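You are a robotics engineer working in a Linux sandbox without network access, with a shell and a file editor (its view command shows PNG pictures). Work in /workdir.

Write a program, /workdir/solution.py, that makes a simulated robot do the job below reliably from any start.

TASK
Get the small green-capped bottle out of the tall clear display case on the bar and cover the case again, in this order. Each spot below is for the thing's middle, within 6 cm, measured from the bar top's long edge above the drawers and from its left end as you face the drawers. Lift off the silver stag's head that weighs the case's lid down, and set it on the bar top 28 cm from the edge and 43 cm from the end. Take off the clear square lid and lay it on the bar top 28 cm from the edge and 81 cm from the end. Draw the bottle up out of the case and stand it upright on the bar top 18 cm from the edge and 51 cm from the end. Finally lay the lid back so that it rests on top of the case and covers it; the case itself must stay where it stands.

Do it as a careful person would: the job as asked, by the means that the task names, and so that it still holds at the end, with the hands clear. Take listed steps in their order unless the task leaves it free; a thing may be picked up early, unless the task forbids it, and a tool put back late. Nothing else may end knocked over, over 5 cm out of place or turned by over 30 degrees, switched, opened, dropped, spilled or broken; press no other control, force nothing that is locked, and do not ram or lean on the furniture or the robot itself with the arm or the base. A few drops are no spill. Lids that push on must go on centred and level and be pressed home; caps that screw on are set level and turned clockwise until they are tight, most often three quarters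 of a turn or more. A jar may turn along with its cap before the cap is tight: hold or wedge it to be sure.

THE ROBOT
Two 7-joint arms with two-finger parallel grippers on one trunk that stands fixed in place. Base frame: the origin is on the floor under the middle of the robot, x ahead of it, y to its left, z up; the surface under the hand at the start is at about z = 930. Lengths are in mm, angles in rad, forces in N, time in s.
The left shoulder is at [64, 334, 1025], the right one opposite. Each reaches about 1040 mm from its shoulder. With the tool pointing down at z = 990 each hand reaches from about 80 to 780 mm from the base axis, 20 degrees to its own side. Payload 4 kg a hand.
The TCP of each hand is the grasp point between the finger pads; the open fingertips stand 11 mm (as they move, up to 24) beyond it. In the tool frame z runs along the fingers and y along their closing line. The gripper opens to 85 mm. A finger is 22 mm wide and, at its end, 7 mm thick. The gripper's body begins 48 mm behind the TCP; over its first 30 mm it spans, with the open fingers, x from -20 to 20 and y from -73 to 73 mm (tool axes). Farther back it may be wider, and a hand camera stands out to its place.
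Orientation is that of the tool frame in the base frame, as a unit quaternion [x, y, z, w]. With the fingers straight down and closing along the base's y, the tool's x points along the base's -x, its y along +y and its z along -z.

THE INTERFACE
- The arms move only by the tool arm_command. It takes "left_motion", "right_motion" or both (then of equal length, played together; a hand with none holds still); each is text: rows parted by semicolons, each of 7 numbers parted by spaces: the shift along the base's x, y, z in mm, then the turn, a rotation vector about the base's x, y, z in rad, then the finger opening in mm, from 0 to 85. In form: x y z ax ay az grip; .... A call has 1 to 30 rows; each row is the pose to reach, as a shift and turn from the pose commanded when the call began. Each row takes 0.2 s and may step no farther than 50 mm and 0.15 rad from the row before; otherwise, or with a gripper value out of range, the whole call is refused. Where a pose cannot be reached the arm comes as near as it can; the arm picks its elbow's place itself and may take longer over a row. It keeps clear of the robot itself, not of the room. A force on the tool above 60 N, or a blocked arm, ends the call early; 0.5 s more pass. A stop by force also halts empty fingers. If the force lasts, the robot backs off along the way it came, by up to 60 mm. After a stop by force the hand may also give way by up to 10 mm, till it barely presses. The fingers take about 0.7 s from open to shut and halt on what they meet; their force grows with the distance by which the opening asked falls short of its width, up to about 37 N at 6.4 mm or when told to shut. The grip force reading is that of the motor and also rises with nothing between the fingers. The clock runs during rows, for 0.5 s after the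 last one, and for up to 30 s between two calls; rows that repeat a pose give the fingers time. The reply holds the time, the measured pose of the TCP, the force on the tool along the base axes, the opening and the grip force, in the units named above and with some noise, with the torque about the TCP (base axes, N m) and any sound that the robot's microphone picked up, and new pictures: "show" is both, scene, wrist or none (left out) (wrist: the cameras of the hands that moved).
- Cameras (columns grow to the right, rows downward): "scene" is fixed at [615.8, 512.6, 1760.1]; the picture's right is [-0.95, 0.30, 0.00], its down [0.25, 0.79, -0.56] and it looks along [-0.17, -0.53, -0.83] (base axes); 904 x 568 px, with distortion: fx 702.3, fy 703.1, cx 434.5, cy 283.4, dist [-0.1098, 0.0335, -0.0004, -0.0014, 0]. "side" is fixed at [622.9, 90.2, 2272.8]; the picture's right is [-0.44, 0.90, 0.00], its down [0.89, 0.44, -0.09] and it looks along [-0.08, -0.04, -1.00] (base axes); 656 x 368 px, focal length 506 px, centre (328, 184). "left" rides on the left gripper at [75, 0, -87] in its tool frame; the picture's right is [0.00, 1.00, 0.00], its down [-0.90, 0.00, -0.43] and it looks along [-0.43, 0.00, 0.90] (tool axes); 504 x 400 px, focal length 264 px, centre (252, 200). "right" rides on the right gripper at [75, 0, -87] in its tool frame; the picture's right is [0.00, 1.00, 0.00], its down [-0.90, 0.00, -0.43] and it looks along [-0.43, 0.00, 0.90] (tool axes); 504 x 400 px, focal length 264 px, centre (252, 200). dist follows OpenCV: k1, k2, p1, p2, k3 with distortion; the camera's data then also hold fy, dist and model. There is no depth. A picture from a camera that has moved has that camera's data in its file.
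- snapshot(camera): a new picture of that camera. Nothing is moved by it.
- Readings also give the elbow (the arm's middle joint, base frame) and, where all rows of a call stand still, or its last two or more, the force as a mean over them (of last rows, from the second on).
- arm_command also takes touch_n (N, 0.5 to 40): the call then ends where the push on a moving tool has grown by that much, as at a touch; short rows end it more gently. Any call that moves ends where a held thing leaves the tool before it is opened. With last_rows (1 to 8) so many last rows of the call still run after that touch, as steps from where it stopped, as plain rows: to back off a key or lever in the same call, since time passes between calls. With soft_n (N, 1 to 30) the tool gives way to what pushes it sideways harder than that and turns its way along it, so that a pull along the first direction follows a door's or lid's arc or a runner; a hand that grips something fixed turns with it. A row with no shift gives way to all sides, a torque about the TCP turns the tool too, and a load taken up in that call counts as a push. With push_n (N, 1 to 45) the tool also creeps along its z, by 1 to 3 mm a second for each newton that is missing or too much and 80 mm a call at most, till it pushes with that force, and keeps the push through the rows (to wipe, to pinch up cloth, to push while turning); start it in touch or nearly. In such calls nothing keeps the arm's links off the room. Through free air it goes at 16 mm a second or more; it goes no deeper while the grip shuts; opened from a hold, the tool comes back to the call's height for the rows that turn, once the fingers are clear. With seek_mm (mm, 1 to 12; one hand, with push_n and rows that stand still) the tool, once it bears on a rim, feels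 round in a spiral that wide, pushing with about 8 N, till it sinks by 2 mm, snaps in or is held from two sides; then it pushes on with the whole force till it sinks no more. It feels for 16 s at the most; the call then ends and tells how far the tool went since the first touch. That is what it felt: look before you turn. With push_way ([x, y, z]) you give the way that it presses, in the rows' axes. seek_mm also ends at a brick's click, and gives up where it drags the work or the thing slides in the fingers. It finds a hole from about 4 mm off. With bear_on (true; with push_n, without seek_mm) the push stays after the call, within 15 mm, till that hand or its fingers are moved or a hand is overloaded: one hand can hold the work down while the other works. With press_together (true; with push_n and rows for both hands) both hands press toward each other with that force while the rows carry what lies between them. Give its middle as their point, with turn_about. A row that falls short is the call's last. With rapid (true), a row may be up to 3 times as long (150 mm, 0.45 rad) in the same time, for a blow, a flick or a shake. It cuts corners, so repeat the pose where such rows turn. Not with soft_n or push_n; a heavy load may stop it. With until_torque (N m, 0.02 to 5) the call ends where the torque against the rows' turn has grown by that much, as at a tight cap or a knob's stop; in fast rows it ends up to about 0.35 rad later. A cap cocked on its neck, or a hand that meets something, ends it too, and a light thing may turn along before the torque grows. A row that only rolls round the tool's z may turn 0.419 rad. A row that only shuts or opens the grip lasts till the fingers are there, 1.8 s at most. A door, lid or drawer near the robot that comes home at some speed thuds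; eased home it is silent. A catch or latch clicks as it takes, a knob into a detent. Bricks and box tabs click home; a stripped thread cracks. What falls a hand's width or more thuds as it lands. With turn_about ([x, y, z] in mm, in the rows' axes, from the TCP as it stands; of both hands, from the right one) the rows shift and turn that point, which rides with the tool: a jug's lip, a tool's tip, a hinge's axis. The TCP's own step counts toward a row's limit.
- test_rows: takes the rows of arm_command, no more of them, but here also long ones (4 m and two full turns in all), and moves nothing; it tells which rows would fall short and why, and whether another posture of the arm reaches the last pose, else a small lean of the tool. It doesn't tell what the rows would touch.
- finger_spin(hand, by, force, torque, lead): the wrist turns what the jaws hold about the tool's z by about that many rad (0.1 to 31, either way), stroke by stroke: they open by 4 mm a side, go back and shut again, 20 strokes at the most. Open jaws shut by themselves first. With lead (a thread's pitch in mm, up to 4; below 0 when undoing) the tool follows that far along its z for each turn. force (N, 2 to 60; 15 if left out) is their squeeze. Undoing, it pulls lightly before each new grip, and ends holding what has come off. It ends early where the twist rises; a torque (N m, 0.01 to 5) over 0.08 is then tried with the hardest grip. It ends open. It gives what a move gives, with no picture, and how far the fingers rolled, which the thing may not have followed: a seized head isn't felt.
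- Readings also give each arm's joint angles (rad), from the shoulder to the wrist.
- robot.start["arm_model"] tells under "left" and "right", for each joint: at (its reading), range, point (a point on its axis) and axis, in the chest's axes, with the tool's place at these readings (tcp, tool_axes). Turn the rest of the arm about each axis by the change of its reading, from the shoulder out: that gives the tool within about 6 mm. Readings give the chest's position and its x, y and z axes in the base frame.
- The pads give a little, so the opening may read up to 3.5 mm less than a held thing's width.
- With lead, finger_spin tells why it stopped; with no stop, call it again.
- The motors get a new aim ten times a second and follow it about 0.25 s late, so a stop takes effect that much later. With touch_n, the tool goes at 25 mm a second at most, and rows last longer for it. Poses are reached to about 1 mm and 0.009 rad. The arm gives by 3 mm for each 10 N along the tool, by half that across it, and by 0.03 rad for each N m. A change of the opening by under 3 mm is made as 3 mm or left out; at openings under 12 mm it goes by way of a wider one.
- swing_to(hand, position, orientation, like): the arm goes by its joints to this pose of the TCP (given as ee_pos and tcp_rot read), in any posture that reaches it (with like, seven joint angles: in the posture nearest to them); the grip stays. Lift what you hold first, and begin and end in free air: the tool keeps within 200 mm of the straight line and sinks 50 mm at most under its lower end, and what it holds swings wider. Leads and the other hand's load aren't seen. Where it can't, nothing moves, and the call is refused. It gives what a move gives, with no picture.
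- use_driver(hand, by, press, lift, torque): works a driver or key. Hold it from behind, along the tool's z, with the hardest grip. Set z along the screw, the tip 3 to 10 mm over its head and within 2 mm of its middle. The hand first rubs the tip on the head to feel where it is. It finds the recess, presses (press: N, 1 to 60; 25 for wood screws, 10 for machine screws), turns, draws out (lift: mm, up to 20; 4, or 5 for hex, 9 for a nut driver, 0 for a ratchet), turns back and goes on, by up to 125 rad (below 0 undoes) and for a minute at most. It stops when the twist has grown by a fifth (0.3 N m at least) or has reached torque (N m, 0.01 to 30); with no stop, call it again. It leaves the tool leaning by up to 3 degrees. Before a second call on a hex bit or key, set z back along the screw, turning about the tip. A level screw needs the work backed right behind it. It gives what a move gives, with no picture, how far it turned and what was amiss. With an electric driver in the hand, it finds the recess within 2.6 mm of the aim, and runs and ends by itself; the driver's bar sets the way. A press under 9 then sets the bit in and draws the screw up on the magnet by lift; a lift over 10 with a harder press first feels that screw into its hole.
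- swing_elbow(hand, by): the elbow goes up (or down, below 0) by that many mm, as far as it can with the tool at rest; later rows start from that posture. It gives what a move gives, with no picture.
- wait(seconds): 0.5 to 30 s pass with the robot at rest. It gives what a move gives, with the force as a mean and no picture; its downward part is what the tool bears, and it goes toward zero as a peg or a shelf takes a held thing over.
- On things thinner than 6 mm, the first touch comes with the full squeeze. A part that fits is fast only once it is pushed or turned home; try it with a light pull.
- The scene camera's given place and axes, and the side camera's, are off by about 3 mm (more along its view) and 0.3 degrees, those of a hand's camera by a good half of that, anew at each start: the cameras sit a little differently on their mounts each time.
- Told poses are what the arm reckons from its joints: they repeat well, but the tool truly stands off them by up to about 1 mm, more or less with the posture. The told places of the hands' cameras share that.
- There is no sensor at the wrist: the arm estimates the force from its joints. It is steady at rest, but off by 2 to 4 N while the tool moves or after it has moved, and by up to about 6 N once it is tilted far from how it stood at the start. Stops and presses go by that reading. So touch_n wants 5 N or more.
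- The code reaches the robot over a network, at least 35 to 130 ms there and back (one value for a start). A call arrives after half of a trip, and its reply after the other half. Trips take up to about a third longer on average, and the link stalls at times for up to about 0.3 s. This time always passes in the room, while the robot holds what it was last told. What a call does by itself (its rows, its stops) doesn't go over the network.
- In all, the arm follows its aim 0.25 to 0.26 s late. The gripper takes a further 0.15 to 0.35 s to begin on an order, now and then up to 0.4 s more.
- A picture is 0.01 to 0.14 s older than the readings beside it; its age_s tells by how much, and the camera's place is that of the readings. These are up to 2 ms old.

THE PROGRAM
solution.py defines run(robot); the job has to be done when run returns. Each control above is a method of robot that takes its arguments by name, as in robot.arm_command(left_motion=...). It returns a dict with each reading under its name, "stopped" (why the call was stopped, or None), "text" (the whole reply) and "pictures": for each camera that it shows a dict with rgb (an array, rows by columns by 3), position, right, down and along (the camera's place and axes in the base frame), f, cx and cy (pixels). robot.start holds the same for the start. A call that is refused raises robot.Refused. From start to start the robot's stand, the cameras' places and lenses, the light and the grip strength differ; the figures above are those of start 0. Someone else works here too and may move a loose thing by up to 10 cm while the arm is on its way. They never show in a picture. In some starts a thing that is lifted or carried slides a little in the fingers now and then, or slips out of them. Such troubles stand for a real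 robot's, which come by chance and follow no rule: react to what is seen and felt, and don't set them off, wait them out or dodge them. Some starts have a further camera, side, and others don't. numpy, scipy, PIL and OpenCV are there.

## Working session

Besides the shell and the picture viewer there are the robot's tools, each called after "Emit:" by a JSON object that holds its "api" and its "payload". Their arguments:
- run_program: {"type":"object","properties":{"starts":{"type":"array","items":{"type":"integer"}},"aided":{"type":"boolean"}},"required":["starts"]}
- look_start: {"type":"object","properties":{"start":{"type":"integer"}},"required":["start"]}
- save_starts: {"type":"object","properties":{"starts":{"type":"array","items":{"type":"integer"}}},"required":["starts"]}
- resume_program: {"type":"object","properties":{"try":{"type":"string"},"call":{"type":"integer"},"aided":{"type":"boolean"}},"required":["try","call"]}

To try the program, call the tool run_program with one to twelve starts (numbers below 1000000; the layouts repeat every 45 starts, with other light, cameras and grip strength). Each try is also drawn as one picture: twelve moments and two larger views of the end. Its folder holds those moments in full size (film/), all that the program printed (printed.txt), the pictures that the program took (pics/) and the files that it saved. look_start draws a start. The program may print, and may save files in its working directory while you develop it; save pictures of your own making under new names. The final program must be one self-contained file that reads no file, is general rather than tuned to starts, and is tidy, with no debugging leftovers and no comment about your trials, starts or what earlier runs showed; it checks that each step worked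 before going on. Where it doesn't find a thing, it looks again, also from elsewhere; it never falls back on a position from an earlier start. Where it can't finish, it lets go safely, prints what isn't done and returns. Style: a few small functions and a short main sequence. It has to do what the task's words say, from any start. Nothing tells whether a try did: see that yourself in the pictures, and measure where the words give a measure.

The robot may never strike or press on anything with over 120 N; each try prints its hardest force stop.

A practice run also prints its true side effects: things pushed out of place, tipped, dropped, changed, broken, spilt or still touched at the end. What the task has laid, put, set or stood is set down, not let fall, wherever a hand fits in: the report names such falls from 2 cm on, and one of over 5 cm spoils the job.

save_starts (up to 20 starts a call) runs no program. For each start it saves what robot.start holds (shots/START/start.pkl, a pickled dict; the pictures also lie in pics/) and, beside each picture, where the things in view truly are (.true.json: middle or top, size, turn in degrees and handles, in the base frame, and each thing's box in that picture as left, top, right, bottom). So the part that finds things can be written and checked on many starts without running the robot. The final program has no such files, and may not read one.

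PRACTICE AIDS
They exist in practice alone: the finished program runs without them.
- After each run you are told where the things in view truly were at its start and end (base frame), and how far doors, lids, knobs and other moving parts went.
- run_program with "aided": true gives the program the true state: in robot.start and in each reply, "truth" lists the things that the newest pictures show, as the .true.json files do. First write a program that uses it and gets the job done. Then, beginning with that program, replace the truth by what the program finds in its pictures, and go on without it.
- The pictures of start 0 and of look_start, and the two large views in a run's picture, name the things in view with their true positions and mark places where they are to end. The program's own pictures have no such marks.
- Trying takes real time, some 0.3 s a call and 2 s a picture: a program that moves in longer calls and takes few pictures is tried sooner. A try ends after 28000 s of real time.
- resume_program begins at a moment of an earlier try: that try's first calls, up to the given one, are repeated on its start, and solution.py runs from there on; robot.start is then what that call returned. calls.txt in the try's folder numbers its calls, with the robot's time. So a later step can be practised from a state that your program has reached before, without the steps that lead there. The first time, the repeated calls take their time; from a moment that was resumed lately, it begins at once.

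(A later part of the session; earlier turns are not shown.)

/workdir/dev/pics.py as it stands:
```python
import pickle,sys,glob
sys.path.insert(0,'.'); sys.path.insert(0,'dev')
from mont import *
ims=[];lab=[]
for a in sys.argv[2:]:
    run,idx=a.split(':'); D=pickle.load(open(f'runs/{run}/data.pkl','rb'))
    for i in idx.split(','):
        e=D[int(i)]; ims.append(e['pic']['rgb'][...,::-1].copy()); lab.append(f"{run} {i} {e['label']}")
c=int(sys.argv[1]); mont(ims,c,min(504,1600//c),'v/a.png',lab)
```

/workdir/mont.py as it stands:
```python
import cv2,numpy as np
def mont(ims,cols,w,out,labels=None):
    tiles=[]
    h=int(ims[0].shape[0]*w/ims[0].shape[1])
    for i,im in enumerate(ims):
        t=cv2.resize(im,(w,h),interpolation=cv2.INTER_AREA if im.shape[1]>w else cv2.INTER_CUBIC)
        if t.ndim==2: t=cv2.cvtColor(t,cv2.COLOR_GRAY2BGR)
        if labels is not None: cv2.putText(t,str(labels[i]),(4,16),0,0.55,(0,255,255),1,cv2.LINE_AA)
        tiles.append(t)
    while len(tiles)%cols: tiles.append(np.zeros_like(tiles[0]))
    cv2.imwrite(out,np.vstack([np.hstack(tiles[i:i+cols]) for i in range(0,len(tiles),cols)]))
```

Emit:
{"api": "run_program", "payload": {"starts": [20,21,22,23,24,25], "aided": true}}

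```text
start 20: the program ran to its end; ended at 279 s after 181 calls; force stops 0; side effects: dash bottle tipped; dash bottle was dropped, not set down; stag pourer was dropped, not set down; picture: runs/026_start20/film.png
truly, at the start (base frame, mm): stag head pourer middle [652.0, 49.0, 1099.0], turned 0.0 degrees; bar top top [748.0, 50.0, 930.0], turned -90.0 degrees; display case lid middle [650.0, 50.0, 1070.0], turned 0.0 degrees; clear display case middle [650.0, 50.0, 1000.0], turned 0.0 degrees
truly, at the end (base frame, mm): stag head pourer middle [652.0, 229.0, 956.0], turned 56.0 degrees; bar top top [748.0, 50.0, 930.0], turned -90.0 degrees; display case lid middle [646.0, -148.0, 933.0], turned 0.0 degrees; green-capped bottle middle [671.0, 147.0, 949.0], turned -92.0 degrees; clear display case middle [650.0, 50.0, 1000.0], turned 0.0 degrees; green bottle cap middle [717.0, 143.0, 949.0], turned -92.0 degrees
truly, parts that move: top left bar cupboard drawer slides from 0 (shut) to 455 (open) mm: 0 at the start, 0 to 0 on the way, 0 at the end; second left bar cupboard drawer slides from 0 (shut) to 455 (open) mm: 0 at the start, 0 to 0 on the way, 0 at the end; gift box lid turns from 0 (shut) to 170 (open) degrees: -0 at the start, -0 to -0 on the way, -0 at the end
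stag's head: DEV DROP at row 5
  found stag's head look 0 [669. 275. 956.] y56 t1
bottle: DEV DROP at row 12
  found bottle look 1 [671. 147. 949.] y-92 t91
bottle: no way to move it was found
  found bottle look 1 [671. 147. 949.] y-92 t91
bottle: no way to move it was found
  found bottle look 1 [671. 147. 949.] y-92 t91
bottle: no way to move it was found
  found bottle look 1 [671. 147. 949.] y-92 t91
bottle: no way to move it was found
  found bottle look 1 [671. 147. 949.] y-92 t91
bottle: no way to move it was found
  found bottle look 1 [671. 147. 949.] y-92 t91
bottle: no way to move it was found
  found bottle look 1 [671. 147. 949.] y-92 t91
bottle: no way to move it was found
  found bottle look 1 [671. 147. 949.] y-92 t91
bottle: no way to move it was found
  found bottle look 1 [671. 147. 949.] y-92 t91
bottle: no way to move it was found
Stopped: the bottle could not be put in its place. Not done: stand the bottle on the bar; cover the case; check the stag's head; check the bottle; take the hands away
t=279 calls 181 tests 54 pics 37

start 21: the program ran to its end; ended at 389 s after 253 calls; force stops 0; side effects: dash bottle tipped; dash bottle was dropped, not set down; stag pourer was dropped, not set down; picture: runs/026_start21/film.png
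truly, at the start (base frame, mm): stag head pourer middle [602.0, -1.0, 1099.0], turned 0.0 degrees; bar top top [697.0, 0.0, 930.0], turned -90.0 degrees; display case lid middle [600.0, 0.0, 1070.0], turned 0.0 degrees; clear display case middle [600.0, 0.0, 1000.0], turned 0.0 degrees
truly, at the end (base frame, mm): stag head pourer middle [604.0, 181.0, 956.0], turned 92.0 degrees; bar top top [697.0, 0.0, 930.0], turned -90.0 degrees; display case lid middle [599.0, -200.0, 933.0], turned 1.0 degrees; green-capped bottle middle [437.0, 156.0, 949.0], turned 56.0 degrees; clear display case middle [600.0, 1.0, 1000.0], turned 0.0 degrees; green bottle cap middle [399.0, 184.0, 949.0], turned 56.0 degrees
truly, parts that move: top left bar cupboard drawer slides from 0 (shut) to 455 (open) mm: 0 at the start, 0 to 0 on the way, 0 at the end; right bar cupboard drawer slides from 0 (shut) to 455 (open) mm: 0 at the start, 0 to 0 on the way, 0 at the end; second left bar cupboard drawer slides from 0 (shut) to 455 (open) mm: 0 at the start, 0 to 0 on the way, 0 at the end; gift box lid turns from 0 (shut) to 170 (open) degrees: -0 at the start, -0 to -0 on the way, -0 at the end
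stag's head: DEV DROP at row 7
  found stag's head look 1 [542. 379. 955.] y134 t70
bottle: DEV DROP at row 10
  found bottle look 1 [437. 156. 949.] y56 t91
bottle: it is not where it was
  found bottle look 1 [437. 156. 949.] y56 t91
bottle: it is not where it was
  found bottle look 1 [437. 156. 949.] y56 t91
bottle: it is not where it was
  found bottle look 1 [437. 156. 949.] y56 t91
bottle: it is not where it was
  found bottle look 1 [437. 156. 949.] y56 t91
bottle: it is not where it was
  found bottle look 1 [437. 156. 949.] y56 t91
bottle: it is not where it was
  found bottle look 1 [437. 156. 949.] y56 t91
bottle: it is not where it was
  found bottle look 1 [437. 156. 949.] y56 t91
bottle: it is not where it was
  found bottle look 1 [437. 156. 949.] y56 t91
bottle: it is not where it was
Stopped: the bottle could not be put in its place. Not done: stand the bottle on the bar; cover the case; check the stag's head; check the bottle; take the hands away
t=388 calls 253 tests 72 pics 48

start 22: the program ran to its end; ended at 343 s after 456 calls; force stops 0; side effects: dash bottle was dropped, not set down; green-capped bottle was let fall 6 cm into its place; picture: runs/026_start22/film.png
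truly, at the start (base frame, mm): stag head pourer middle [602.0, -51.0, 1099.0], turned 0.0 degrees; bar top top [697.0, -50.0, 930.0], turned -90.0 degrees; display case lid middle [600.0, -50.0, 1070.0], turned 0.0 degrees; clear display case middle [600.0, -50.0, 1000.0], turned 0.0 degrees
truly, at the end (base frame, mm): stag head pourer middle [610.0, 128.0, 956.0], turned 77.0 degrees; bar top top [697.0, -50.0, 930.0], turned -90.0 degrees; display case lid middle [604.0, -251.0, 933.0], turned 1.0 degrees; green-capped bottle middle [616.0, -65.0, 1004.0], turned -108.0 degrees; clear display case middle [606.0, -55.0, 1000.0], turned 4.0 degrees; green bottle cap middle [616.0, -65.0, 1051.0], turned -108.0 degrees; ice cube middle [861.0, 3.0, 1020.0], turned -155.0 degrees; ice cube middle [881.0, 12.0, 1035.0], turned -52.0 degrees; mixing glass middle [881.0, 13.0, 1005.0], turned -90.0 degrees; julep strainer middle [929.0, -245.0, 941.0], turned -94.0 degrees; bar spoon middle [918.0, -186.0, 938.0], turned 174.0 degrees
truly, parts that move: right bar cupboard drawer slides from 0 (shut) to 455 (open) mm: 0 at the start, 0 to 0 on the way, 0 at the end; top left bar cupboard drawer slides from 0 (shut) to 455 (open) mm: 0 at the start, 0 to 0 on the way, 0 at the end; second left bar cupboard drawer slides from 0 (shut) to 455 (open) mm: 0 at the start, 0 to 0 on the way, 0 at the end; gift box lid turns from 0 (shut) to 170 (open) degrees: -0 at the start, -0 to -0 on the way, -0 at the end
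stag's head: DEV DROP at row 7
  found stag's head look 2 [648. 215. 955.] y-146 t70
bottle: DEV DROP at row 8
  found bottle look 0 [ 616.  -62. 1004.] y-108 t0
bottle: the fingers did not get hold of it
  found bottle look 0 [ 616.  -63. 1004.] y-107 t0
bottle: the fingers did not get hold of it
  found bottle look 0 [ 616.  -64. 1004.] y-107 t0
bottle: no way to move it was found
  found bottle look 0 [ 616.  -64. 1004.] y-107 t0
bottle: no way to move it was found
  found bottle look 0 [ 616.  -64. 1004.] y-107 t0
bottle: no way to move it was found
  found bottle look 0 [ 616.  -64. 1004.] y-107 t0
bottle: no way to move it was found
  found bottle look 0 [ 616.  -64. 1004.] y-107 t0
bottle: no way to move it was found
  found bottle look 0 [ 616.  -64. 1004.] y-107 t0
bottle: no way to move it was found
  found bottle look 0 [ 616.  -64. 1004.] y-107 t0
bottle: the fingers did not get hold of it
Stopped: the bottle could not be put in its place. Not done: stand the bottle on the bar; cover the case; check the stag's head; check the bottle; take the hands away
t=343 calls 456 tests 319 pics 31

start 23: the program ran to its end; ended at 277 s after 172 calls; force stops 0; side effects: none; picture: runs/026_start23/film.png
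truly, at the start (base frame, mm): stag head pourer middle [552.0, -1.0, 1099.0], turned 0.0 degrees; bar top top [647.0, 0.0, 930.0], turned -90.0 degrees; display case lid middle [550.0, 0.0, 1070.0], turned 0.0 degrees; clear display case middle [550.0, 0.0, 1000.0], turned 0.0 degrees
truly, at the end (base frame, mm): stag head pourer middle [555.0, 186.0, 956.0], turned 125.0 degrees; bar top top [647.0, 0.0, 930.0], turned -90.0 degrees; display case lid middle [550.0, 0.0, 1070.0], turned 1.0 degrees; green-capped bottle middle [453.0, 104.0, 976.0], turned -86.0 degrees; clear display case middle [550.0, 0.0, 1000.0], turned 0.0 degrees; green bottle cap middle [453.0, 104.0, 1023.0], turned -86.0 degrees; hip flask cap middle [772.0, -443.0, 1022.0], turned -102.0 degrees; round hip flask middle [772.0, -443.0, 977.0], turned -102.0 degrees
truly, parts that move: gift box lid turns from 0 (shut) to 170 (open) degrees: -0 at the start, -0 to -0 on the way, -0 at the end
stag's head: DEV DROP at row 5
  found stag's head look 0 [328. 228. 956.] y-143 t1
bottle: DEV DROP at row 7
  found bottle look 0 [ 542.   -4. 1004.] y-86 t0
t=277 calls 172 tests 44 pics 31

start 24: the program ran to its end; ended at 269 s after 175 calls; force stops 0; side effects: dash bottle was dropped, not set down; green-capped bottle was let fall 10 cm into its place; picture: runs/026_start24/film.png
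truly, at the start (base frame, mm): stag head pourer middle [652.0, -1.0, 1099.0], turned 0.0 degrees; bar top top [747.0, 0.0, 930.0], turned -90.0 degrees; display case lid middle [650.0, 0.0, 1070.0], turned 0.0 degrees; clear display case middle [650.0, 0.0, 1000.0], turned 0.0 degrees
truly, at the end (base frame, mm): stag head pourer middle [651.0, 179.0, 956.0], turned -16.0 degrees; bar top top [747.0, 0.0, 930.0], turned -90.0 degrees; display case lid middle [650.0, 0.0, 1070.0], turned 0.0 degrees; green-capped bottle middle [552.0, 102.0, 976.0], turned -159.0 degrees; clear display case middle [650.0, 0.0, 1000.0], turned 0.0 degrees; green bottle cap middle [552.0, 102.0, 1023.0], turned -159.0 degrees
truly, parts that move: top left bar cupboard drawer slides from 0 (shut) to 455 (open) mm: 0 at the start, 0 to 0 on the way, 0 at the end; atomiser button slides from 0 (shut) to 4 (open) mm: -0 at the start, -0 to -0 on the way, -0 at the end; second left bar cupboard drawer slides from 0 (shut) to 455 (open) mm: 0 at the start, 0 to 0 on the way, 0 at the end; gift box lid turns from 0 (shut) to 170 (open) degrees: -0 at the start, -0 to -0 on the way, -0 at the end
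stag's head: DEV DROP at row 7
  found stag's head look 2 [605. 132. 955.] y-60 t70
bottle: DEV DROP at row 9
  found bottle look 1 [520. 205. 949.] y124 t91
t=269 calls 175 tests 43 pics 33

start 25: the program ran to its end; ended at 349 s after 233 calls; force stops 0; side effects: dash bottle tipped; dash bottle was dropped, not set down; stag pourer was dropped, not set down; picture: runs/026_start25/film.png
truly, at the start (base frame, mm): stag head pourer middle [652.0, 49.0, 1099.0], turned 0.0 degrees; bar top top [748.0, 50.0, 930.0], turned -90.0 degrees; display case lid middle [650.0, 50.0, 1070.0], turned 0.0 degrees; clear display case middle [650.0, 50.0, 1000.0], turned 0.0 degrees
truly, at the end (base frame, mm): stag head pourer middle [654.0, 233.0, 956.0], turned 88.0 degrees; bar top top [748.0, 50.0, 930.0], turned -90.0 degrees; display case lid middle [655.0, -144.0, 933.0], turned 1.0 degrees; green-capped bottle middle [502.0, 195.0, 949.0], turned -154.0 degrees; clear display case middle [650.0, 50.0, 1000.0], turned 0.0 degrees; green bottle cap middle [482.0, 237.0, 949.0], turned -154.0 degrees; ice cube middle [911.0, 103.0, 1020.0], turned -155.0 degrees
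truly, parts that move: top left bar cupboard drawer slides from 0 (shut) to 455 (open) mm: 0 at the start, 0 to 0 on the way, 0 at the end; second left bar cupboard drawer slides from 0 (shut) to 455 (open) mm: 0 at the start, 0 to 0 on the way, 0 at the end; gift box lid turns from 0 (shut) to 170 (open) degrees: -0 at the start, -0 to -0 on the way, -0 at the end
stag's head: DEV DROP at row 6
  found stag's head look 0 [767. 469. 956.] y90 t1
bottle: DEV DROP at row 10
  found bottle look 1 [502. 195. 949.] y-154 t91
bottle: it is not where it was
  found bottle look 1 [502. 195. 949.] y-154 t91
bottle: it is not where it was
  found bottle look 1 [502. 195. 949.] y-154 t91
bottle: it is not where it was
  found bottle look 1 [502. 195. 949.] y-154 t91
bottle: it is not where it was
  found bottle look 1 [502. 195. 949.] y-154 t91
bottle: it is not where it was
  found bottle look 1 [502. 195. 949.] y-154 t91
bottle: it is not where it was
  found bottle look 1 [502. 195. 949.] y-154 t91
bottle: it is not where it was
  found bottle look 1 [502. 195. 949.] y-154 t91
bottle: it is not where it was
  found bottle look 1 [502. 195. 949.] y-154 t91
bottle: it is not where it was
Stopped: the bottle could not be put in its place. Not done: stand the bottle on the bar; cover the case; check the stag's head; check the bottle; take the hands away
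t=349 calls 233 tests 65 pics 48
```

```bash
cd /workdir && for r in 21 25 22; do echo == $r; sed -n '/DEV DROP.*/h;/!! place bottle/,$p' runs/026_start$r/log.txt | sed -n '/plan bottle/,$p' | cut -c1-210 | uniq -f1 | head -$([ $r = 22 ] && echo 42 || echo 11); done; grep "test:" runs/026_start22/log.txt | cut -c14-200 | sed 's/short by.*mm//' | sort | uniq -c | sort -rn | head -5
```

```text
== 21
 195.1 plan bottle
 195.1    test: left hand would fall short: row 15, 16, 17, 18 (row 15: joint 6, 7 at its end (1 is at the shoulder); short by 6.0 mm and 0.279 rad; another posture of the arm reaches th
 195.1   -> left grip 15 [432.7 157.2 960.2 142.6 -25.   -0. ] to [493.8  92.  980.   52.6  65.   -0. ] goal tilt 0
 195.1 hover bottle
 197.7    l [ 404.5  155.6 1038.6] f [-0.7 -0.6  0.3] w 61.9 gf 0.1  | [437. 156. 949.] y56 t91
 203.3    l [ 414.9  169.5 1038.2] f [-0.4 -0.9  0.5] w 61.9 gf 0.1  | [437. 156. 949.] y56 t91
 204.5    l [ 415.6  169.3 1005.8] f [ 1.1 -0.2  1.4] w 61.9 gf 0.0  | [437. 156. 949.] y56 t91
 204.5    pic 23 call 126
 204.5      match n96 r15 z930 rest z20 -> 0.58 [441.2 152.4] y-36.3 (0.1s)
 204.5   notice bottle False [434.2 156.  930. ] y-37.4 look 1 | true [437. 156. 949.] y56 t91
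 204.5 !! hover bottle Mishap('it is not where it was')
== 25
 189.1 plan bottle
 189.1   -> left grip 15 [501.8 199.  960.2 114.4 -25.   -0. ] to [551.6 143.4 980.   69.4  65.   -0. ] goal tilt 0
 189.1 hover bottle
 191.4    l [ 471.9  198.  1038.6] f [-0.6  1.2  2.8] w 62.4 gf 0.1  | [502. 195. 949.] y-154 t91
 196.6    l [ 492.7  217.9 1005.3] f [1.3 2.3 3.6] w 62.4 gf 0.1  | [502. 195. 949.] y-154 t91
 196.6    pic 23 call 126
 196.6      match n96 r15 z930 rest z20 -> 0.59 [502.4 196.6] y-65.2 (0.1s)
 196.6   notice bottle False [502.6 197.2 930. ] y-65.6 look 1 | true [502. 195. 949.] y-154 t91
 196.6 !! hover bottle Mishap('it is not where it was')
 197.7    l [ 483.9  238.1 1051.1] f [0.3 0.3 0.7] w 62.4 gf 0.1  | [502. 195. 949.] y-154 t91
 197.7 find bottle
== 22
 208.5 plan bottle
 208.5    test: left hand would fall short: row 3, 4, 5 (row 3: joint 4 at its end (1 is at the shoulder); short by 19.0 mm and 0.401 rad; no clear posture reaches the last pose from her
 208.5    test: left hand would fall short: row 2, 3, 4, 5, 6 (row 2: joint 4 at its end (1 is at the shoulder); short by 4.0 mm and 0.105 rad; no clear posture reaches the last pose fro
 208.5    test: left hand would fall short: row 3, 4, 5, 6 (row 3: joint 4 at its end (1 is at the shoulder); short by 7.0 mm and 0.209 rad; no clear posture reaches the last pose from h
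 208.5    test: left hand would fall short: row 2, 3, 4 (row 2: joint 4 at its end (1 is at the shoulder); short by 22.0 mm and 0.227 rad; no clear posture reaches the last pose from her
 208.5    test: left hand would fall short: row 2, 3, 4, 5, 6 (row 2: joint 4 at its end (1 is at the shoulder); short by 3.0 mm and 0.087 rad; no clear posture reaches the last pose fro
 208.5    test: left hand would fall short: row 3, 4, 5, 6 (row 3: joint 4 at its end (1 is at the shoulder); short by 6.0 mm and 0.192 rad; no clear posture reaches the last pose from h
 208.5    test: left hand would fall short: row 2, 3, 4 (row 2: joint 4 at its end (1 is at the shoulder); short by 29.0 mm and 0.227 rad; no clear posture reaches the last pose from her
 208.5    test: left hand would fall short: row 3, 4, 5, 6 (row 3: joint 4 at its end (1 is at the shoulder); short by 21.0 mm and 0.541 rad; no clear posture reaches the last pose from 
 208.5   -> left grip 0 [ 612.8  -65.4 1067.5    1.6   25.     0. ] to [ 499.7   48.6 1039.5    1.6   25.     0. ] goal tilt 0
 208.5 hover bottle
 211.8    l [ 571.5  -54.5 1142.3] f [ 4.2  0.3 -2.4] w 32.5 gf 0.0  | [ 616.  -62. 1004.] y-108 t0
 213.0    l [ 592.4  -65.8 1112.9] f [ 5.1  0.9 -1.5] w 32.5 gf 0.1  | [ 616.  -62. 1004.] y-108 t0
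 213.0    pic 20 call 144
 213.0      match n48 r30 z930 rest z0 -> 0.79 [607.5 -54.8] y2.9 (0.1s)
 213.0      match n24 r35 z958 rest z0 -> 1.00 [617.6 -65.2] y1.6 (0.0s)
 213.0   notice bottle True [617.6 -65.2 958. ] y1.6 look 0 | true [ 616.  -62. 1004.] y-108 t0
 213.0 pick bottle
 214.0    l [ 591.2  -66.1 1112.6] f [ 3.9  1.2 -2.1] w 32.5 gf 0.1  | [ 616.  -62. 1004.] y-108 t0
 216.1    l [ 600.6  -66.9 1095.9] f [ 4.   1.4 -1.9] w 32.5 gf 0.1 stopped in row 7 (left hand): the force on the tool changed  | [ 616.  -63. 1004.] y-107 t0
 216.1 !! pick bottle Mishap('the fingers did not get hold of it')
 217.0    l [ 578.5  -66.6 1139.8] f [ 3.3  0.4 -4.2] w 32.5 gf 0.1  | [ 616.  -63. 1004.] y-107 t0
 217.0 find bottle
 218.3    l [ 578.3  -54.7 1144.1] f [ 2.6  2.  -2.5] w 32.5 gf 0.0  
 220.1    l [ 578.1  -54.5 1143.6] f [ 1.7  2.2 -2.2] w 85.2 gf 0.1  
 220.1    pic 21 call 151
 220.1      match n48 r30 z930 rest z0 -> 0.89 [608.2 -55.4] y7.2 (0.0s)
 220.1      match n24 r35 z958 rest z0 -> 1.00 [618.  -65.5] y2.9 (0.0s)
 220.1   notice bottle True [618.  -65.5 958. ] y2.9 look 0 | true [ 616.  -63. 1004.] y-107 t0
 220.1 plan bottle
 220.1    test: left hand would fall short: row 3, 4, 5, 6 (row 3: joint 4 at its end (1 is at the shoulder); short by 7.0 mm and 0.227 rad; no clear posture reaches the last pose from h
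 220.1    test: left hand would fall short: row 2, 3, 4, 5, 6 (row 2: joint 4 at its end (1 is at the shoulder); short by 3.0 mm and 0.14 rad; no clear posture reaches the last pose from
 220.1    test: left hand would fall short: row 3, 4, 5 (row 3: joint 4 at its end (1 is at the shoulder); short by 17.0 mm and 0.384 rad; no clear posture reaches the last pose from her
 220.1    test: left hand would fall short: row 3, 4, 5, 6 (row 3: joint 4 at its end (1 is at the shoulder); short by 6.0 mm and 0.209 rad; no clear posture reaches the last pose from h
 220.1    test: left hand would fall short: row 2, 3, 4, 5, 6 (row 2: joint 4 at its end (1 is at the shoulder); short by 4.0 mm and 0.14 rad; no clear posture reaches the last pose from
 220.1    test: left hand would fall short: row 2, 3, 4, 5, 6 (row 2: joint 4 at its end (1 is at the shoulder); short by 2.0 mm and 0.052 rad; no clear posture reaches the last pose fro
 220.1    test: left hand would fall short: row 2, 3, 4 (row 2: joint 4 at its end (1 is at the shoulder); short by 20.0 mm and 0.227 rad; no clear posture reaches the last pose from her
 220.1    test: left hand would fall short: row 7 (row 7: joint 4 at its end (1 is at the shoulder); short by 36.0 mm and 0.0 rad; another posture of the arm reaches the last pose)
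 220.1    test: left hand would fall short: row 7, 8, 9 (row 7: joint 4 at its end (1 is at the shoulder); short by 36.0 mm and 0.0 rad; another posture of the arm reaches the last pose)
 220.1    test: left hand would fall short: row 7 (row 7: joint 4 at its end (1 is at the shoulder); short by 36.0 mm and 0.0 rad; another posture of the arm reaches the last pose)
 220.1    test: left hand would fall short: row 7, 8, 9, 10, 11, 12 (row 7: joint 4 at its end (1 is at the shoulder); short by 36.0 mm and 0.0 rad; another posture of the arm reaches th
 220.1    test: left hand would fall short: row 7 (row 7: joint 4 at its end (1 is at the shoulder); short by 36.0 mm and 0.0 rad; another posture of the arm reaches the last pose)
     32 t: left hand would fall short: row 7 (row 7: joint 4 at its end (1 is at the shoulder);  and 0.0 rad; another posture of the arm reaches the last pose)
     10 t: right hand would fall short: row 4, 5 (row 4: joint 6 at its end (1 is at the shoulder);  and 0.279 rad; another posture of the arm reaches the last pose)
     10 t: left hand would fall short: row 2, 3, 4 (row 2: joint 4 at its end (1 is at the shoulder);  and 0.262 rad; no clear posture reaches the last pose from her
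      8 t: right hand would fall short: row 7 (row 7: joint 6 at its end (1 is at the shoulder);  and 0.0 rad; another posture of the arm reaches the last pose)
      8 t: right hand would fall short: row 7 (row 7: joint 4, 6 at its end (1 is at the shoulder);  and 0.0 rad; another posture of the arm reaches the last pose)
```

```bash
cd /workdir && python3 dev/pics.py 3 026_start21:22,23 026_start25:22,23 026_start20:19 026_start24:22; python3 dev/ev4.py bottle tipped 26
```

```text
0.85s per picture
tipped bar far down    13 med [-1.56  0.05  1.12  1.    0.94] sd [1.49 0.73 1.66] min s 0.81 2nd over 0.16 looks [ 1 12]
tipped bar hover slant 19 med [ 4.22 -0.5   0.09  1.    0.59] sd [2.05 2.73 0.74] min s 0.57 2nd over -0.40 looks [ 0 19]
        026_start21:23 [ 5.16 -4.33  0.09  1.    0.58 -0.42 -0.02]
        026_start21:26 [ 4.88 -4.61 -0.    1.    0.59 -0.5  -0.01]
        026_start21:29 [ 4.87 -4.92 -0.12  1.    0.6  -0.44  0.  ]
        026_start21:32 [ 4.61 -3.81 -0.    1.    0.58 -0.49 -0.02]
tipped bar near down   31 med [-1.5   0.11 -0.62  1.    0.9 ] sd [1.5  1.   0.88] min s 0.80 2nd over 0.04 looks [ 0 31]
```

View /workdir/v/a.png

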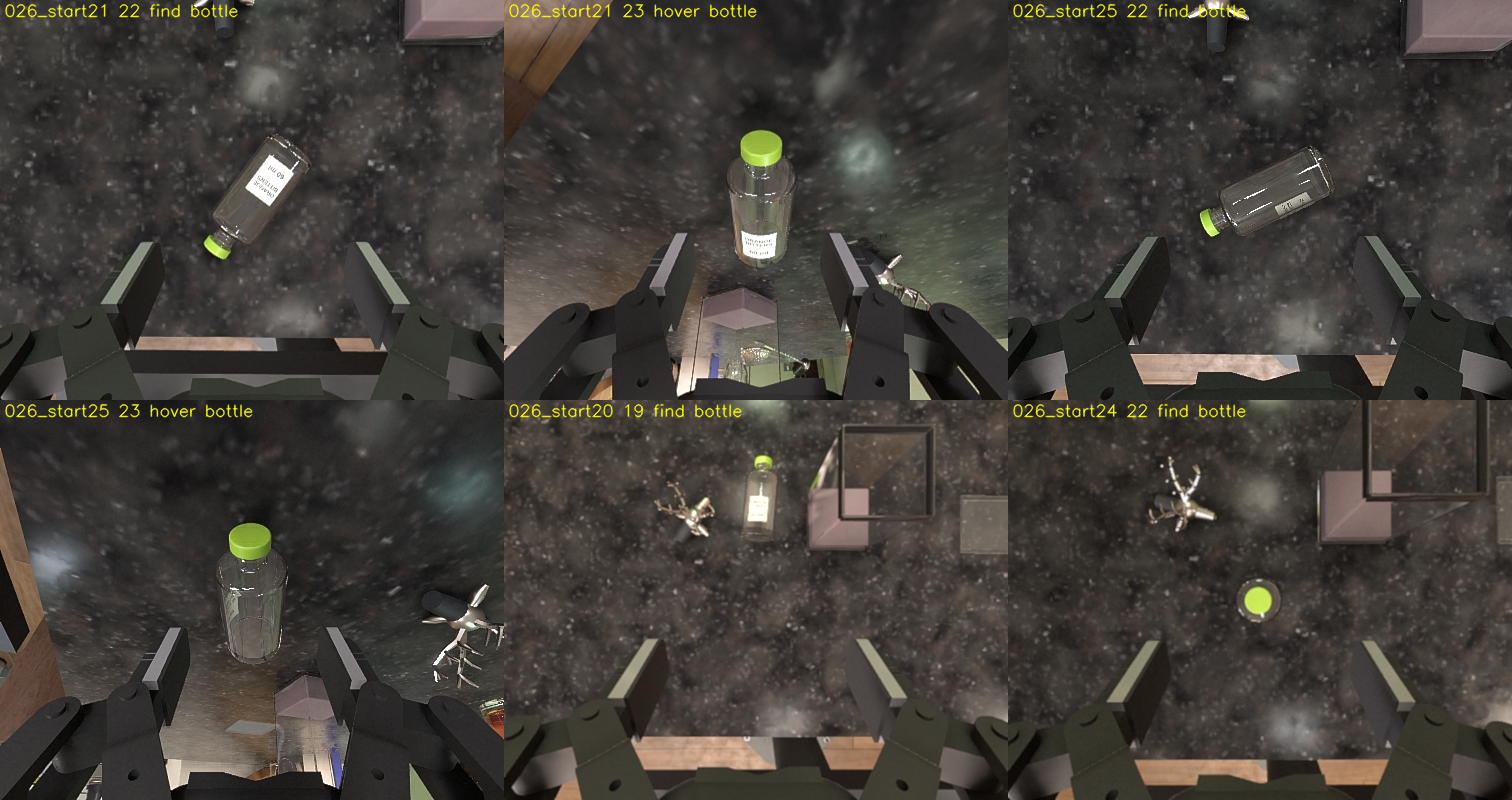

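```bash
cd /workdir && wc -l dev/core.py && cat dev/core.py | sed -n 1,380p
```

```text
723 dev/core.py
"""Get the green-capped bottle out of the display case and cover the case again.

Things are found by matching their shapes in the hand cameras' pictures. Each step is the same loop:
find the thing, choose a grip that is clear and in reach, carry it, set it down by touch and look at
the result. Lengths are in mm and angles in degrees; poses are 4 x 4 matrices; bodies are rows of
balls (x, y, z, radius).
"""
from dataclasses import dataclass, field
from itertools import product

import cv2
import numpy as np
from scipy.spatial import cKDTree
from scipy.spatial.transform import Rotation

TOP = 930.0                                                              # height of the bar top
PLINTH, RIM, LID_SEAT, LID_TOP = 28.0, 140.0, 137.0, 143.0               # heights in the case
STAG_SPOT, LID_SPOT, BOTTLE_SPOT = (280, 430), (280, 810), (180, 510)    # from the edge, from the end
HOVER, ABOVE = 50.0, 15.0                      # distance before a grip, height before a set-down
NEAR, FAR = 200.0, 340.0                       # distances from which to look
UP = np.array([0.0, 0.0, 1.0])
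FLIP = np.diag([1.0, -1.0, -1.0, 1.0])


class Mishap(Exception):
    """A part of a step went wrong; the step can be tried again."""


class Unfinished(Exception):
    """The job cannot go on."""


# ---------------------------------------------------------------- geometry

def pose(position=(0, 0, 0), yaw=0.0, pitch=0.0, roll=0.0):
    matrix = np.eye(4)
    matrix[:3, :3] = Rotation.from_euler('xyz', [roll, pitch, yaw], degrees=True).as_matrix()
    matrix[:3, 3] = position
    return matrix


def tool(position, heading, lean, bank=0.0):
    """Fingers that point down and lean forward along the heading, with the camera in front."""
    return pose(position, heading, -lean, bank) @ FLIP


def raised(matrix, by):
    return pose(by * UP) @ matrix


def backed(matrix, by):
    return matrix @ pose(-by * UP)


def yaw_of(matrix):
    return np.degrees(np.arctan2(matrix[1, 0], matrix[0, 0]))


def wrap(angle, period=360.0):
    return (angle + period / 2) % period - period / 2


def apart(a, b):
    return np.linalg.norm((a - b)[:2, 3])


def turned(a, b):
    return np.degrees(Rotation.from_matrix(a[:3, :3].T @ b[:3, :3]).magnitude())


def grid(*axes):
    return np.float32(np.stack(np.meshgrid(*axes), -1).reshape(-1, len(axes)))


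def spread(half, step):
    """Values from -half to half, about a step apart."""
    count = int(half / step + 0.5)
    return np.arange(-count, count + 1) * half / max(count, 1)


def rod(a, b):
    """A row of balls between two balls."""
    return np.linspace(a, b, int(np.linalg.norm(np.subtract(a, b)) / 2) + 2)


def rectangle(half_x, half_y, z, x=0.0):
    """A level outline, as rows of a point and its outward normal."""
    along = np.linspace(-0.9, 0.9, 12)
    half = np.array([(half_x, t * half_y, 0, 1, 0) for t in along] + [(t * half_x, half_y, 0, 0, 1) for t in along])
    return np.vstack([half, -half]) + (x, 0, z, 0, 0)


def circle(radius, z):
    turns = np.radians(np.arange(0, 360, 15))
    return np.array([(radius * c, radius * s, z, c, s) for c, s in zip(np.cos(turns), np.sin(turns))])


def beads(outlines, radius):
    """Balls along outlines."""
    return np.insert(np.vstack(outlines)[:, :3], 3, radius, axis=1)


def placed(matrix, body):
    return np.c_[body[:, :3] @ matrix[:3, :3].T + matrix[:3, 3], body[:, 3]]


def bottom(matrix, body):
    return (body[:, :3] @ matrix[2, :3] + matrix[2, 3] - body[:, 3]).min()


def gap(poses, body, obstacles):
    """The least distance between a body at any of these poses and the obstacles."""
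    balls = np.vstack([placed(matrix, body) for matrix in poses])
    distances, nearest = cKDTree(obstacles[:, :3]).query(balls[:, :3], k=3)
    return (distances - obstacles[nearest, 3] - balls[:, 3:]).min()


def fingertip(opening):
    """How far the fingertips stand beyond the TCP."""
    return np.sqrt(57.15 ** 2 - (opening / 2 - 4.9) ** 2) - 31.5


def gripper(opening):
    """The body of the hand and wrist in the tool frame."""
    tip, half = fingertip(opening), opening / 2
    side = [(x, half + 3.5, tip - z, 3.5) for x in (-8.5, 0, 8.5) for z in (2.5, 10, 17, 24, 31)]
    for x in (-6, 6):
        side += [(x, half + 8, tip - 41, 8), (x, half + 15, tip - 55, 15), (x, 0.4 * half + 38, -68, 20)]
    side += [(0, 15, -72, 26), (55, 25, -150, 30)]
    middle = [(75, 0, -97, 25), (0, 0, -112, 44)] + [(0, 0, -z, 52) for z in range(150, 320, 40)]
    return np.vstack([side, np.multiply(side, (1, -1, 1, 1)), middle])


# ---------------------------------------------------------------- pictures

def brightness(rgb):
    return 4 * np.log(np.float32(rgb).mean(2) + 10)


def greenness(rgb):
    red, green, blue = np.moveaxis(np.log(np.float32(rgb) + 10), -1, 0)
    return 6 * (green - np.maximum(red, blue)) + 5 * (green - blue) + green


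def darkness(rgb):
    """High on the dark bar top, low on the wooden floor and the wall around it."""
    red, _, blue = np.moveaxis(np.log(np.float32(rgb) + 10), -1, 0)
    return 2 * blue - 4 * red


def details(image, blur):
    """The image without its grain and without broad patches such as glare."""
    sharp, broad = (cv2.GaussianBlur(image, (0, 0), b, borderType=cv2.BORDER_CONSTANT) for b in (blur, 4))
    return sharp - broad


def axes_of(pic):
    return np.float32([pic['right'], pic['down'], pic['along']])


def project(pic, points):
    """The columns and rows at which points show, and the pixels to a mm there."""
    x, y, z = np.moveaxis((np.float32(points) - np.float32(pic['position'])) @ axes_of(pic).T, -1, 0)
    scale = pic['f'] / np.maximum(z, 40)
    return np.float32([pic['cx'] + scale * x, pic['cy'] + scale * y, scale])


@dataclass(eq=False)
class Outline:
    """One way that a thing can lie, known by edges across which the picture's tint falls outward."""
    marks: np.ndarray
    period: float                                      # it looks the same after this turn
    enough: float                                      # the least score that counts as seen
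    tint: callable = brightness
    rest: np.ndarray = field(default_factory=pose)     # the thing's pose when it lies like this

    def contrast(self, pic, image, places, width):
        """How clearly the image steps across the outline at each place (x, y, z, yaw), up to 1."""
        c, s = np.cos(np.radians(places[:, 3:])), np.sin(np.radians(places[:, 3:]))
        values = []
        for side in (-width, width):
            x, y = np.float32(self.marks[:, :2] + side * self.marks[:, 3:]).T
            points = np.dstack([c * x - s * y, s * x + c * y, np.float32(self.marks[:, 2]) + 0 * c])
            columns, rows, _ = project(pic, points + places[:, None, :3])
            values.append(cv2.remap(image, columns, rows, cv2.INTER_LINEAR, borderValue=np.nan))
        return np.nan_to_num(np.tanh(values[0] - values[1])).mean(1)

    def match(self, pic, guess, reach, shun=None):
        """The best score and pose within reach of a guess, away from the pose to shun."""
        image = self.tint(pic['rgb'])
        scale = project(pic, guess[:3, 3] + self.marks[:, 2].mean() * UP)[2]
        step = max(3.0, 3.0 / scale)
        per_mm = np.degrees(1 / np.hypot(*self.marks[:, :2].T).max())
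        yaws = spread(self.period / 2, 1.4 * step * per_mm)
        places = grid(spread(reach, step), spread(reach, step), [0], yaws) + np.float32([*guess[:3, 3], yaw_of(guess)])
        if shun is not None:
            places = places[np.hypot(*(places[:, :2] - shun[:2, 3]).T) > 50]
        if not len(places):
            return 0.0, guess
        around = grid([-1, 0, 1], [-1, 0, 1], [0], [-per_mm, 0, per_mm] if self.period else [0])
        for keep in (40, 15, 6, 3, 1, 1, 1, 1):
            width = max(0.8 * step, 2.2 / scale)
            soft = cv2.GaussianBlur(image, (0, 0), 0.45 * width * scale)
            parts = np.array_split(places, len(places) // 1000 + 1)
            scores = np.concatenate([self.contrast(pic, soft, part, width) for part in parts])
            best = places[np.argsort(-scores)[:keep]]
            step *= 0.6
            places = np.unique((best[:, None] + np.float32(step) * around).reshape(-1, 4), axis=0)
        return float(scores.max()), pose(best[0, :3], best[0, 3])


@dataclass(eq=False)
class Silhouette:
    """One way that a thing can lie, known by its bright body against a darker ground."""
    marks: np.ndarray
    enough: float
    rest: np.ndarray

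    def slide(self, pic, image, at, reach, blur):
        """Draws the body at a pose and slides the drawing over the image: the best score and pose."""
        balls = placed(at, self.marks)
        spots = project(pic, balls[:, :3]).T
        middle, scale = balls[:, :3].mean(0), spots[:, 2].mean()
        corner, play = np.int32(spots[:, :2].min(0) - 6 * scale), int(reach * scale) + 1
        size = np.int32(spots[:, :2].max(0) + 6 * scale) - corner
        drawing = np.zeros(2 * size[::-1], np.uint8)
        for x, y, radius in np.int32(32 * np.c_[spots[:, :2] - corner + 0.25, balls[:, 3] * spots[:, 2]]).tolist():
            cv2.circle(drawing, (x, y), radius, 255, -1, shift=4)
        drawing = details(np.float32(cv2.resize(drawing, size, interpolation=cv2.INTER_AREA)), blur)
        window = cv2.warpAffine(image, np.c_[np.eye(2), play - corner], size + 2 * play)
        _, score, _, found = cv2.minMaxLoc(cv2.matchTemplate(window, drawing, cv2.TM_CCOEFF_NORMED))
        ray = np.r_[project(pic, middle)[:2] + found - play - (pic['cx'], pic['cy']), pic['f']] @ axes_of(pic)
        return score, pose(pic['position'] + ray * (middle - pic['position'])[2] / ray[2] - middle) @ at

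    def match(self, pic, guess, reach, shun=None):
        """The best score and pose within reach of a guess; nothing looks so like it as to need shunning."""
        light = brightness(pic['rgb']) / 4
        image = np.clip(light - np.median(light), 0, 1)
        tiles = spread(max(reach - 40, 0), 80)
        best, reach = [(0.0, pose(shift) @ guess) for shift in grid(tiles, tiles, [0])], min(reach, 45)
        for swing, step, blur, keep in ((180, 9, 2.0, 8), (5, 5, 1.6, 3), (3, 3, 1.3, 1), (2, 1, 1.0, 1)):
            soft = details(image, blur)
            fits = [self.slide(pic, soft, at @ pose(yaw=yaw), reach, blur) for _, at in best for yaw in spread(swing, step)]
            best, reach = sorted(fits, key=lambda fit: -fit[0])[:keep], 5
        return best[0]


def sight(pic, look, guess, reach):
    """The pose at which a look shows in the picture, or None."""
    score, at = look.match(pic, guess, reach) if pic else (0.0, None)
    return at if score >= look.enough else None


# ---------------------------------------------------------------- the things

class Grip:
    """The fingertips' pose in the thing's frame, the opening to come with and the width held."""

    def __init__(self, fingers, opening, width, slack=4.0):
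        self.tcp = backed(fingers, fingertip(width))
        self.opening, self.width, self.slack = opening, width, slack


@dataclass(eq=False)
class Thing:
    name: str
    body: np.ndarray
    looks: list                # the ways it can lie, upright first
    grips: list                # best first
    home: float                # the height at which it rests on or in the case
    hands: tuple               # the handier one first
    spot: np.ndarray = None    # where it was last seen,
    look: object = None        # and how it lay there
    fallen: bool = False       # it has slipped and not been set down since

    @property
    def at(self):
        return self.spot @ self.look.rest


def make_stag():
    """The dark stopper points along +y and the snout along -y; upright, it stands on its ears."""
    beam = [(5.9, 1.5, 22.4, 1.6), (11.1, 3.7, 28.3, 1.6), (18.2, 10.4, 34.3, 1.6), (26.9, 14.3, 42.4, 1.5),
            (29.9, 11.9, 50.6, 1.2)]
    tines = [(4.9, 6, 38.4, 1.2), (12.2, 12.9, 44.4, 1.2), (21.7, 17.4, 52.6, 1.2)]
    antler = np.vstack([rod(a, b) for a, b in [*zip(beam, beam[1:]), *zip(beam[1:], tines)]])
    half = np.vstack([antler, antler * (1, -1, 1, 1), rod((9.3, 3, 8.7, 2.6), (21.8, 6, 3.7, 2.1))])
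    silver = np.vstack([half, half * (-1, 1, 1, 1), (0, -1.8, 12.8, 9.3), rod((0, -9.3, 10.9, 6.2), (0, -25.8, 8.6, 4.2))])
    rests = [pose(height * UP, 0, pitch, roll) for height, pitch, roll in (
        (0, 0, 0), (18, 56.7, 53.4), (18, -56.7, 53.4), (23.5, 53.3, -69.3), (23.5, -53.3, -69.3),
        (37, 0, 110), (36.5, 0, -110), (55, 0, 180))]
    holds = [(0, 62), (0, 45), (0, 32), (70, 30), (-70, 30), (70, -30), (-70, -30), (180, 55)]
    grips = [Grip(pose((0, y, z), 0, roll) @ tool((0, 0, 1), -90 * np.sign(y * lean), lean), 28, width)
             for roll, lean in holds for y, z, width in ((14, 8.7, 16), (-14, 10, 12.5))]
    return Thing("stag's head", np.vstack([silver, rod((0, 12, 8.7, 7.7), (0, 26, 8.3, 7))]),
                 [Silhouette(placed(rest, silver), 0.42, rest) for rest in rests], grips, LID_TOP, ('left', 'right'))


def make_lid():
    """It differs from the case's bare rim by a haze that reaches far inside its edges, and by 2 mm in width."""
    edges = rectangle(37, 37, 6)
    look = Outline(np.vstack([edges, edges * (1, 1, 1, 4, 4)]), 90, 0.68)
    grips = [Grip(pose(yaw=side) @ tool((6, 0, height), 0, lean), 85, 74, slack=1.2)
             for height, lean in ((-0.3, 25), (1.6, 37), (8.7, 25)) for side in (0, 90, -90, 180)]
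    body = beads([rectangle(half, half, 3) for half in (34, 22, 10)], 3)
    return Thing('lid', body, [look], grips, LID_SEAT, ('right', 'left'))


def make_bottle():
    """It is taken by the cap when it stands and by the body when it lies, with its +x up."""
    body = np.vstack([beads([circle(16, 4)], 4), rod((0, 0, 20, 20), (0, 0, 60, 20)), (0, 0, 87, 10)])
    lying = np.vstack([rectangle(39, 19.5, 19.5, x=9), rectangle(4, 10.5, 19.5, x=-44.5)])
    looks = [Outline(circle(10.3, 96.5), 0, 0.7, greenness),
             Outline(lying, 360, 0.6, lambda rgb: brightness(rgb) + greenness(rgb), pose((48, 0, 19.5), 0, -90))]
    grips = [Grip(pose(yaw=side) @ tool((ahead, 0, 86.5), 0, lean), opening, 21)
             for ahead, lean, opening in ((6, 25, 32), (6, 0, 28), (-6, 0, 28)) for side in (0, -45, 45, -90, 90)]
    grips += [Grip(backed(tool((0, 0, 45), heading, lean), -12), 62, 39)
              for heading, lean in ((180, 65), (180, 45), (0, -35))]
    return Thing('bottle', body, looks, grips, PLINTH, ('left', 'right'))


CASE_BODY = beads([rectangle(34.5, 34.5, z) for z in np.arange(RIM - 1.5, 0, -5)], 1.5)
BARWARE = grid([515], np.arange(-1300, 100, 30), np.arange(15, 280, 30), [15])    # fences off the bar's back
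ANY_GRIPPER = np.vstack([gripper(opening) for opening in (85, 55, 25)])
COVERED_CASE = Outline(np.vstack([rectangle(37, 37, LID_TOP), rectangle(32.7, 32.7, PLINTH)]), 90, 0.45)
CASE_FLOOR = Outline(rectangle(32.7, 32.7, PLINTH), 90, 0.55)
BAR_CORNER = Outline(np.array([row for t in range(4, 100, 3) for row in ((t, 0, 0, 0, 1), (0, -2.5 * t, 0, -1, 0))]),
                     30, 0.6, darkness)


# ---------------------------------------------------------------- the hands

class Hand:
    def __init__(self, robot, name):
        self.robot, self.name, self.reply = robot, name, robot.start
        self.side = 1 if name == 'left' else -1
        self.rest = tool((400, 340 * self.side, 1190), 0, 25)
        self.opening, self.holding = 85.0, None

    @property
    def at(self):
        matrix = pose(self.reply[self.name + '_ee_pos'])
        matrix[:3, :3] = Rotation.from_quat(self.reply[self.name + '_tcp_rot']).as_matrix()
        return matrix

    @property
    def width(self):
        return float(self.reply[self.name + '_grip_width'])

    def picture(self):
        return self.robot.snapshot(camera=self.name)['pictures'][self.name]

    def numbers(self, matrix):
        """Position, heading, lean and bank, with the heading on the side to which this wrist can roll."""
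        bank, pitch, heading = Rotation.from_matrix((matrix @ FLIP)[:3, :3]).as_euler('xyz', degrees=True)
        return np.r_[matrix[:3, 3], wrap(heading + 35 * self.side) - 35 * self.side, -pitch, bank]

    def divide(self, way, mm, degrees=6.0):
        """The poses after the first along a way, in steps of at most this size."""
        poses, ends = [], [self.numbers(matrix) for matrix in way]
        for a, b in zip(ends, ends[1:]):
            heading, lean, bank = np.abs(b - a)[3:]
            count = int(max(np.linalg.norm((b - a)[:3]) / mm, np.hypot(heading + bank, lean) / degrees)) + 1
            poses += [tool(n[:3], *n[3:]) for n in np.linspace(a, b, count + 1)[1:]]
        return poses

    def rows(self, poses):
        at, turn, rows = self.at, np.zeros(3), []
        for matrix in poses:
            last, turn = turn, Rotation.from_matrix(matrix[:3, :3] @ at[:3, :3].T).as_rotvec()
            if np.linalg.norm(turn - last) > np.pi:    # past a half turn: keep turning the same way
                turn *= 1 - 2 * np.pi / np.linalg.norm(turn)
            rows.append(np.r_[(matrix - at)[:3, 3], turn, self.opening])
        return {self.name + '_motion': '; '.join(' '.join('%.4f' % v for v in row) for row in rows)}

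    def reaches(self, way):
        try:
            return 'fall short' not in self.robot.test_rows(**self.rows(self.divide([self.at, *way], 300, 40)))['text']
        except self.robot.Refused:
            return False
```

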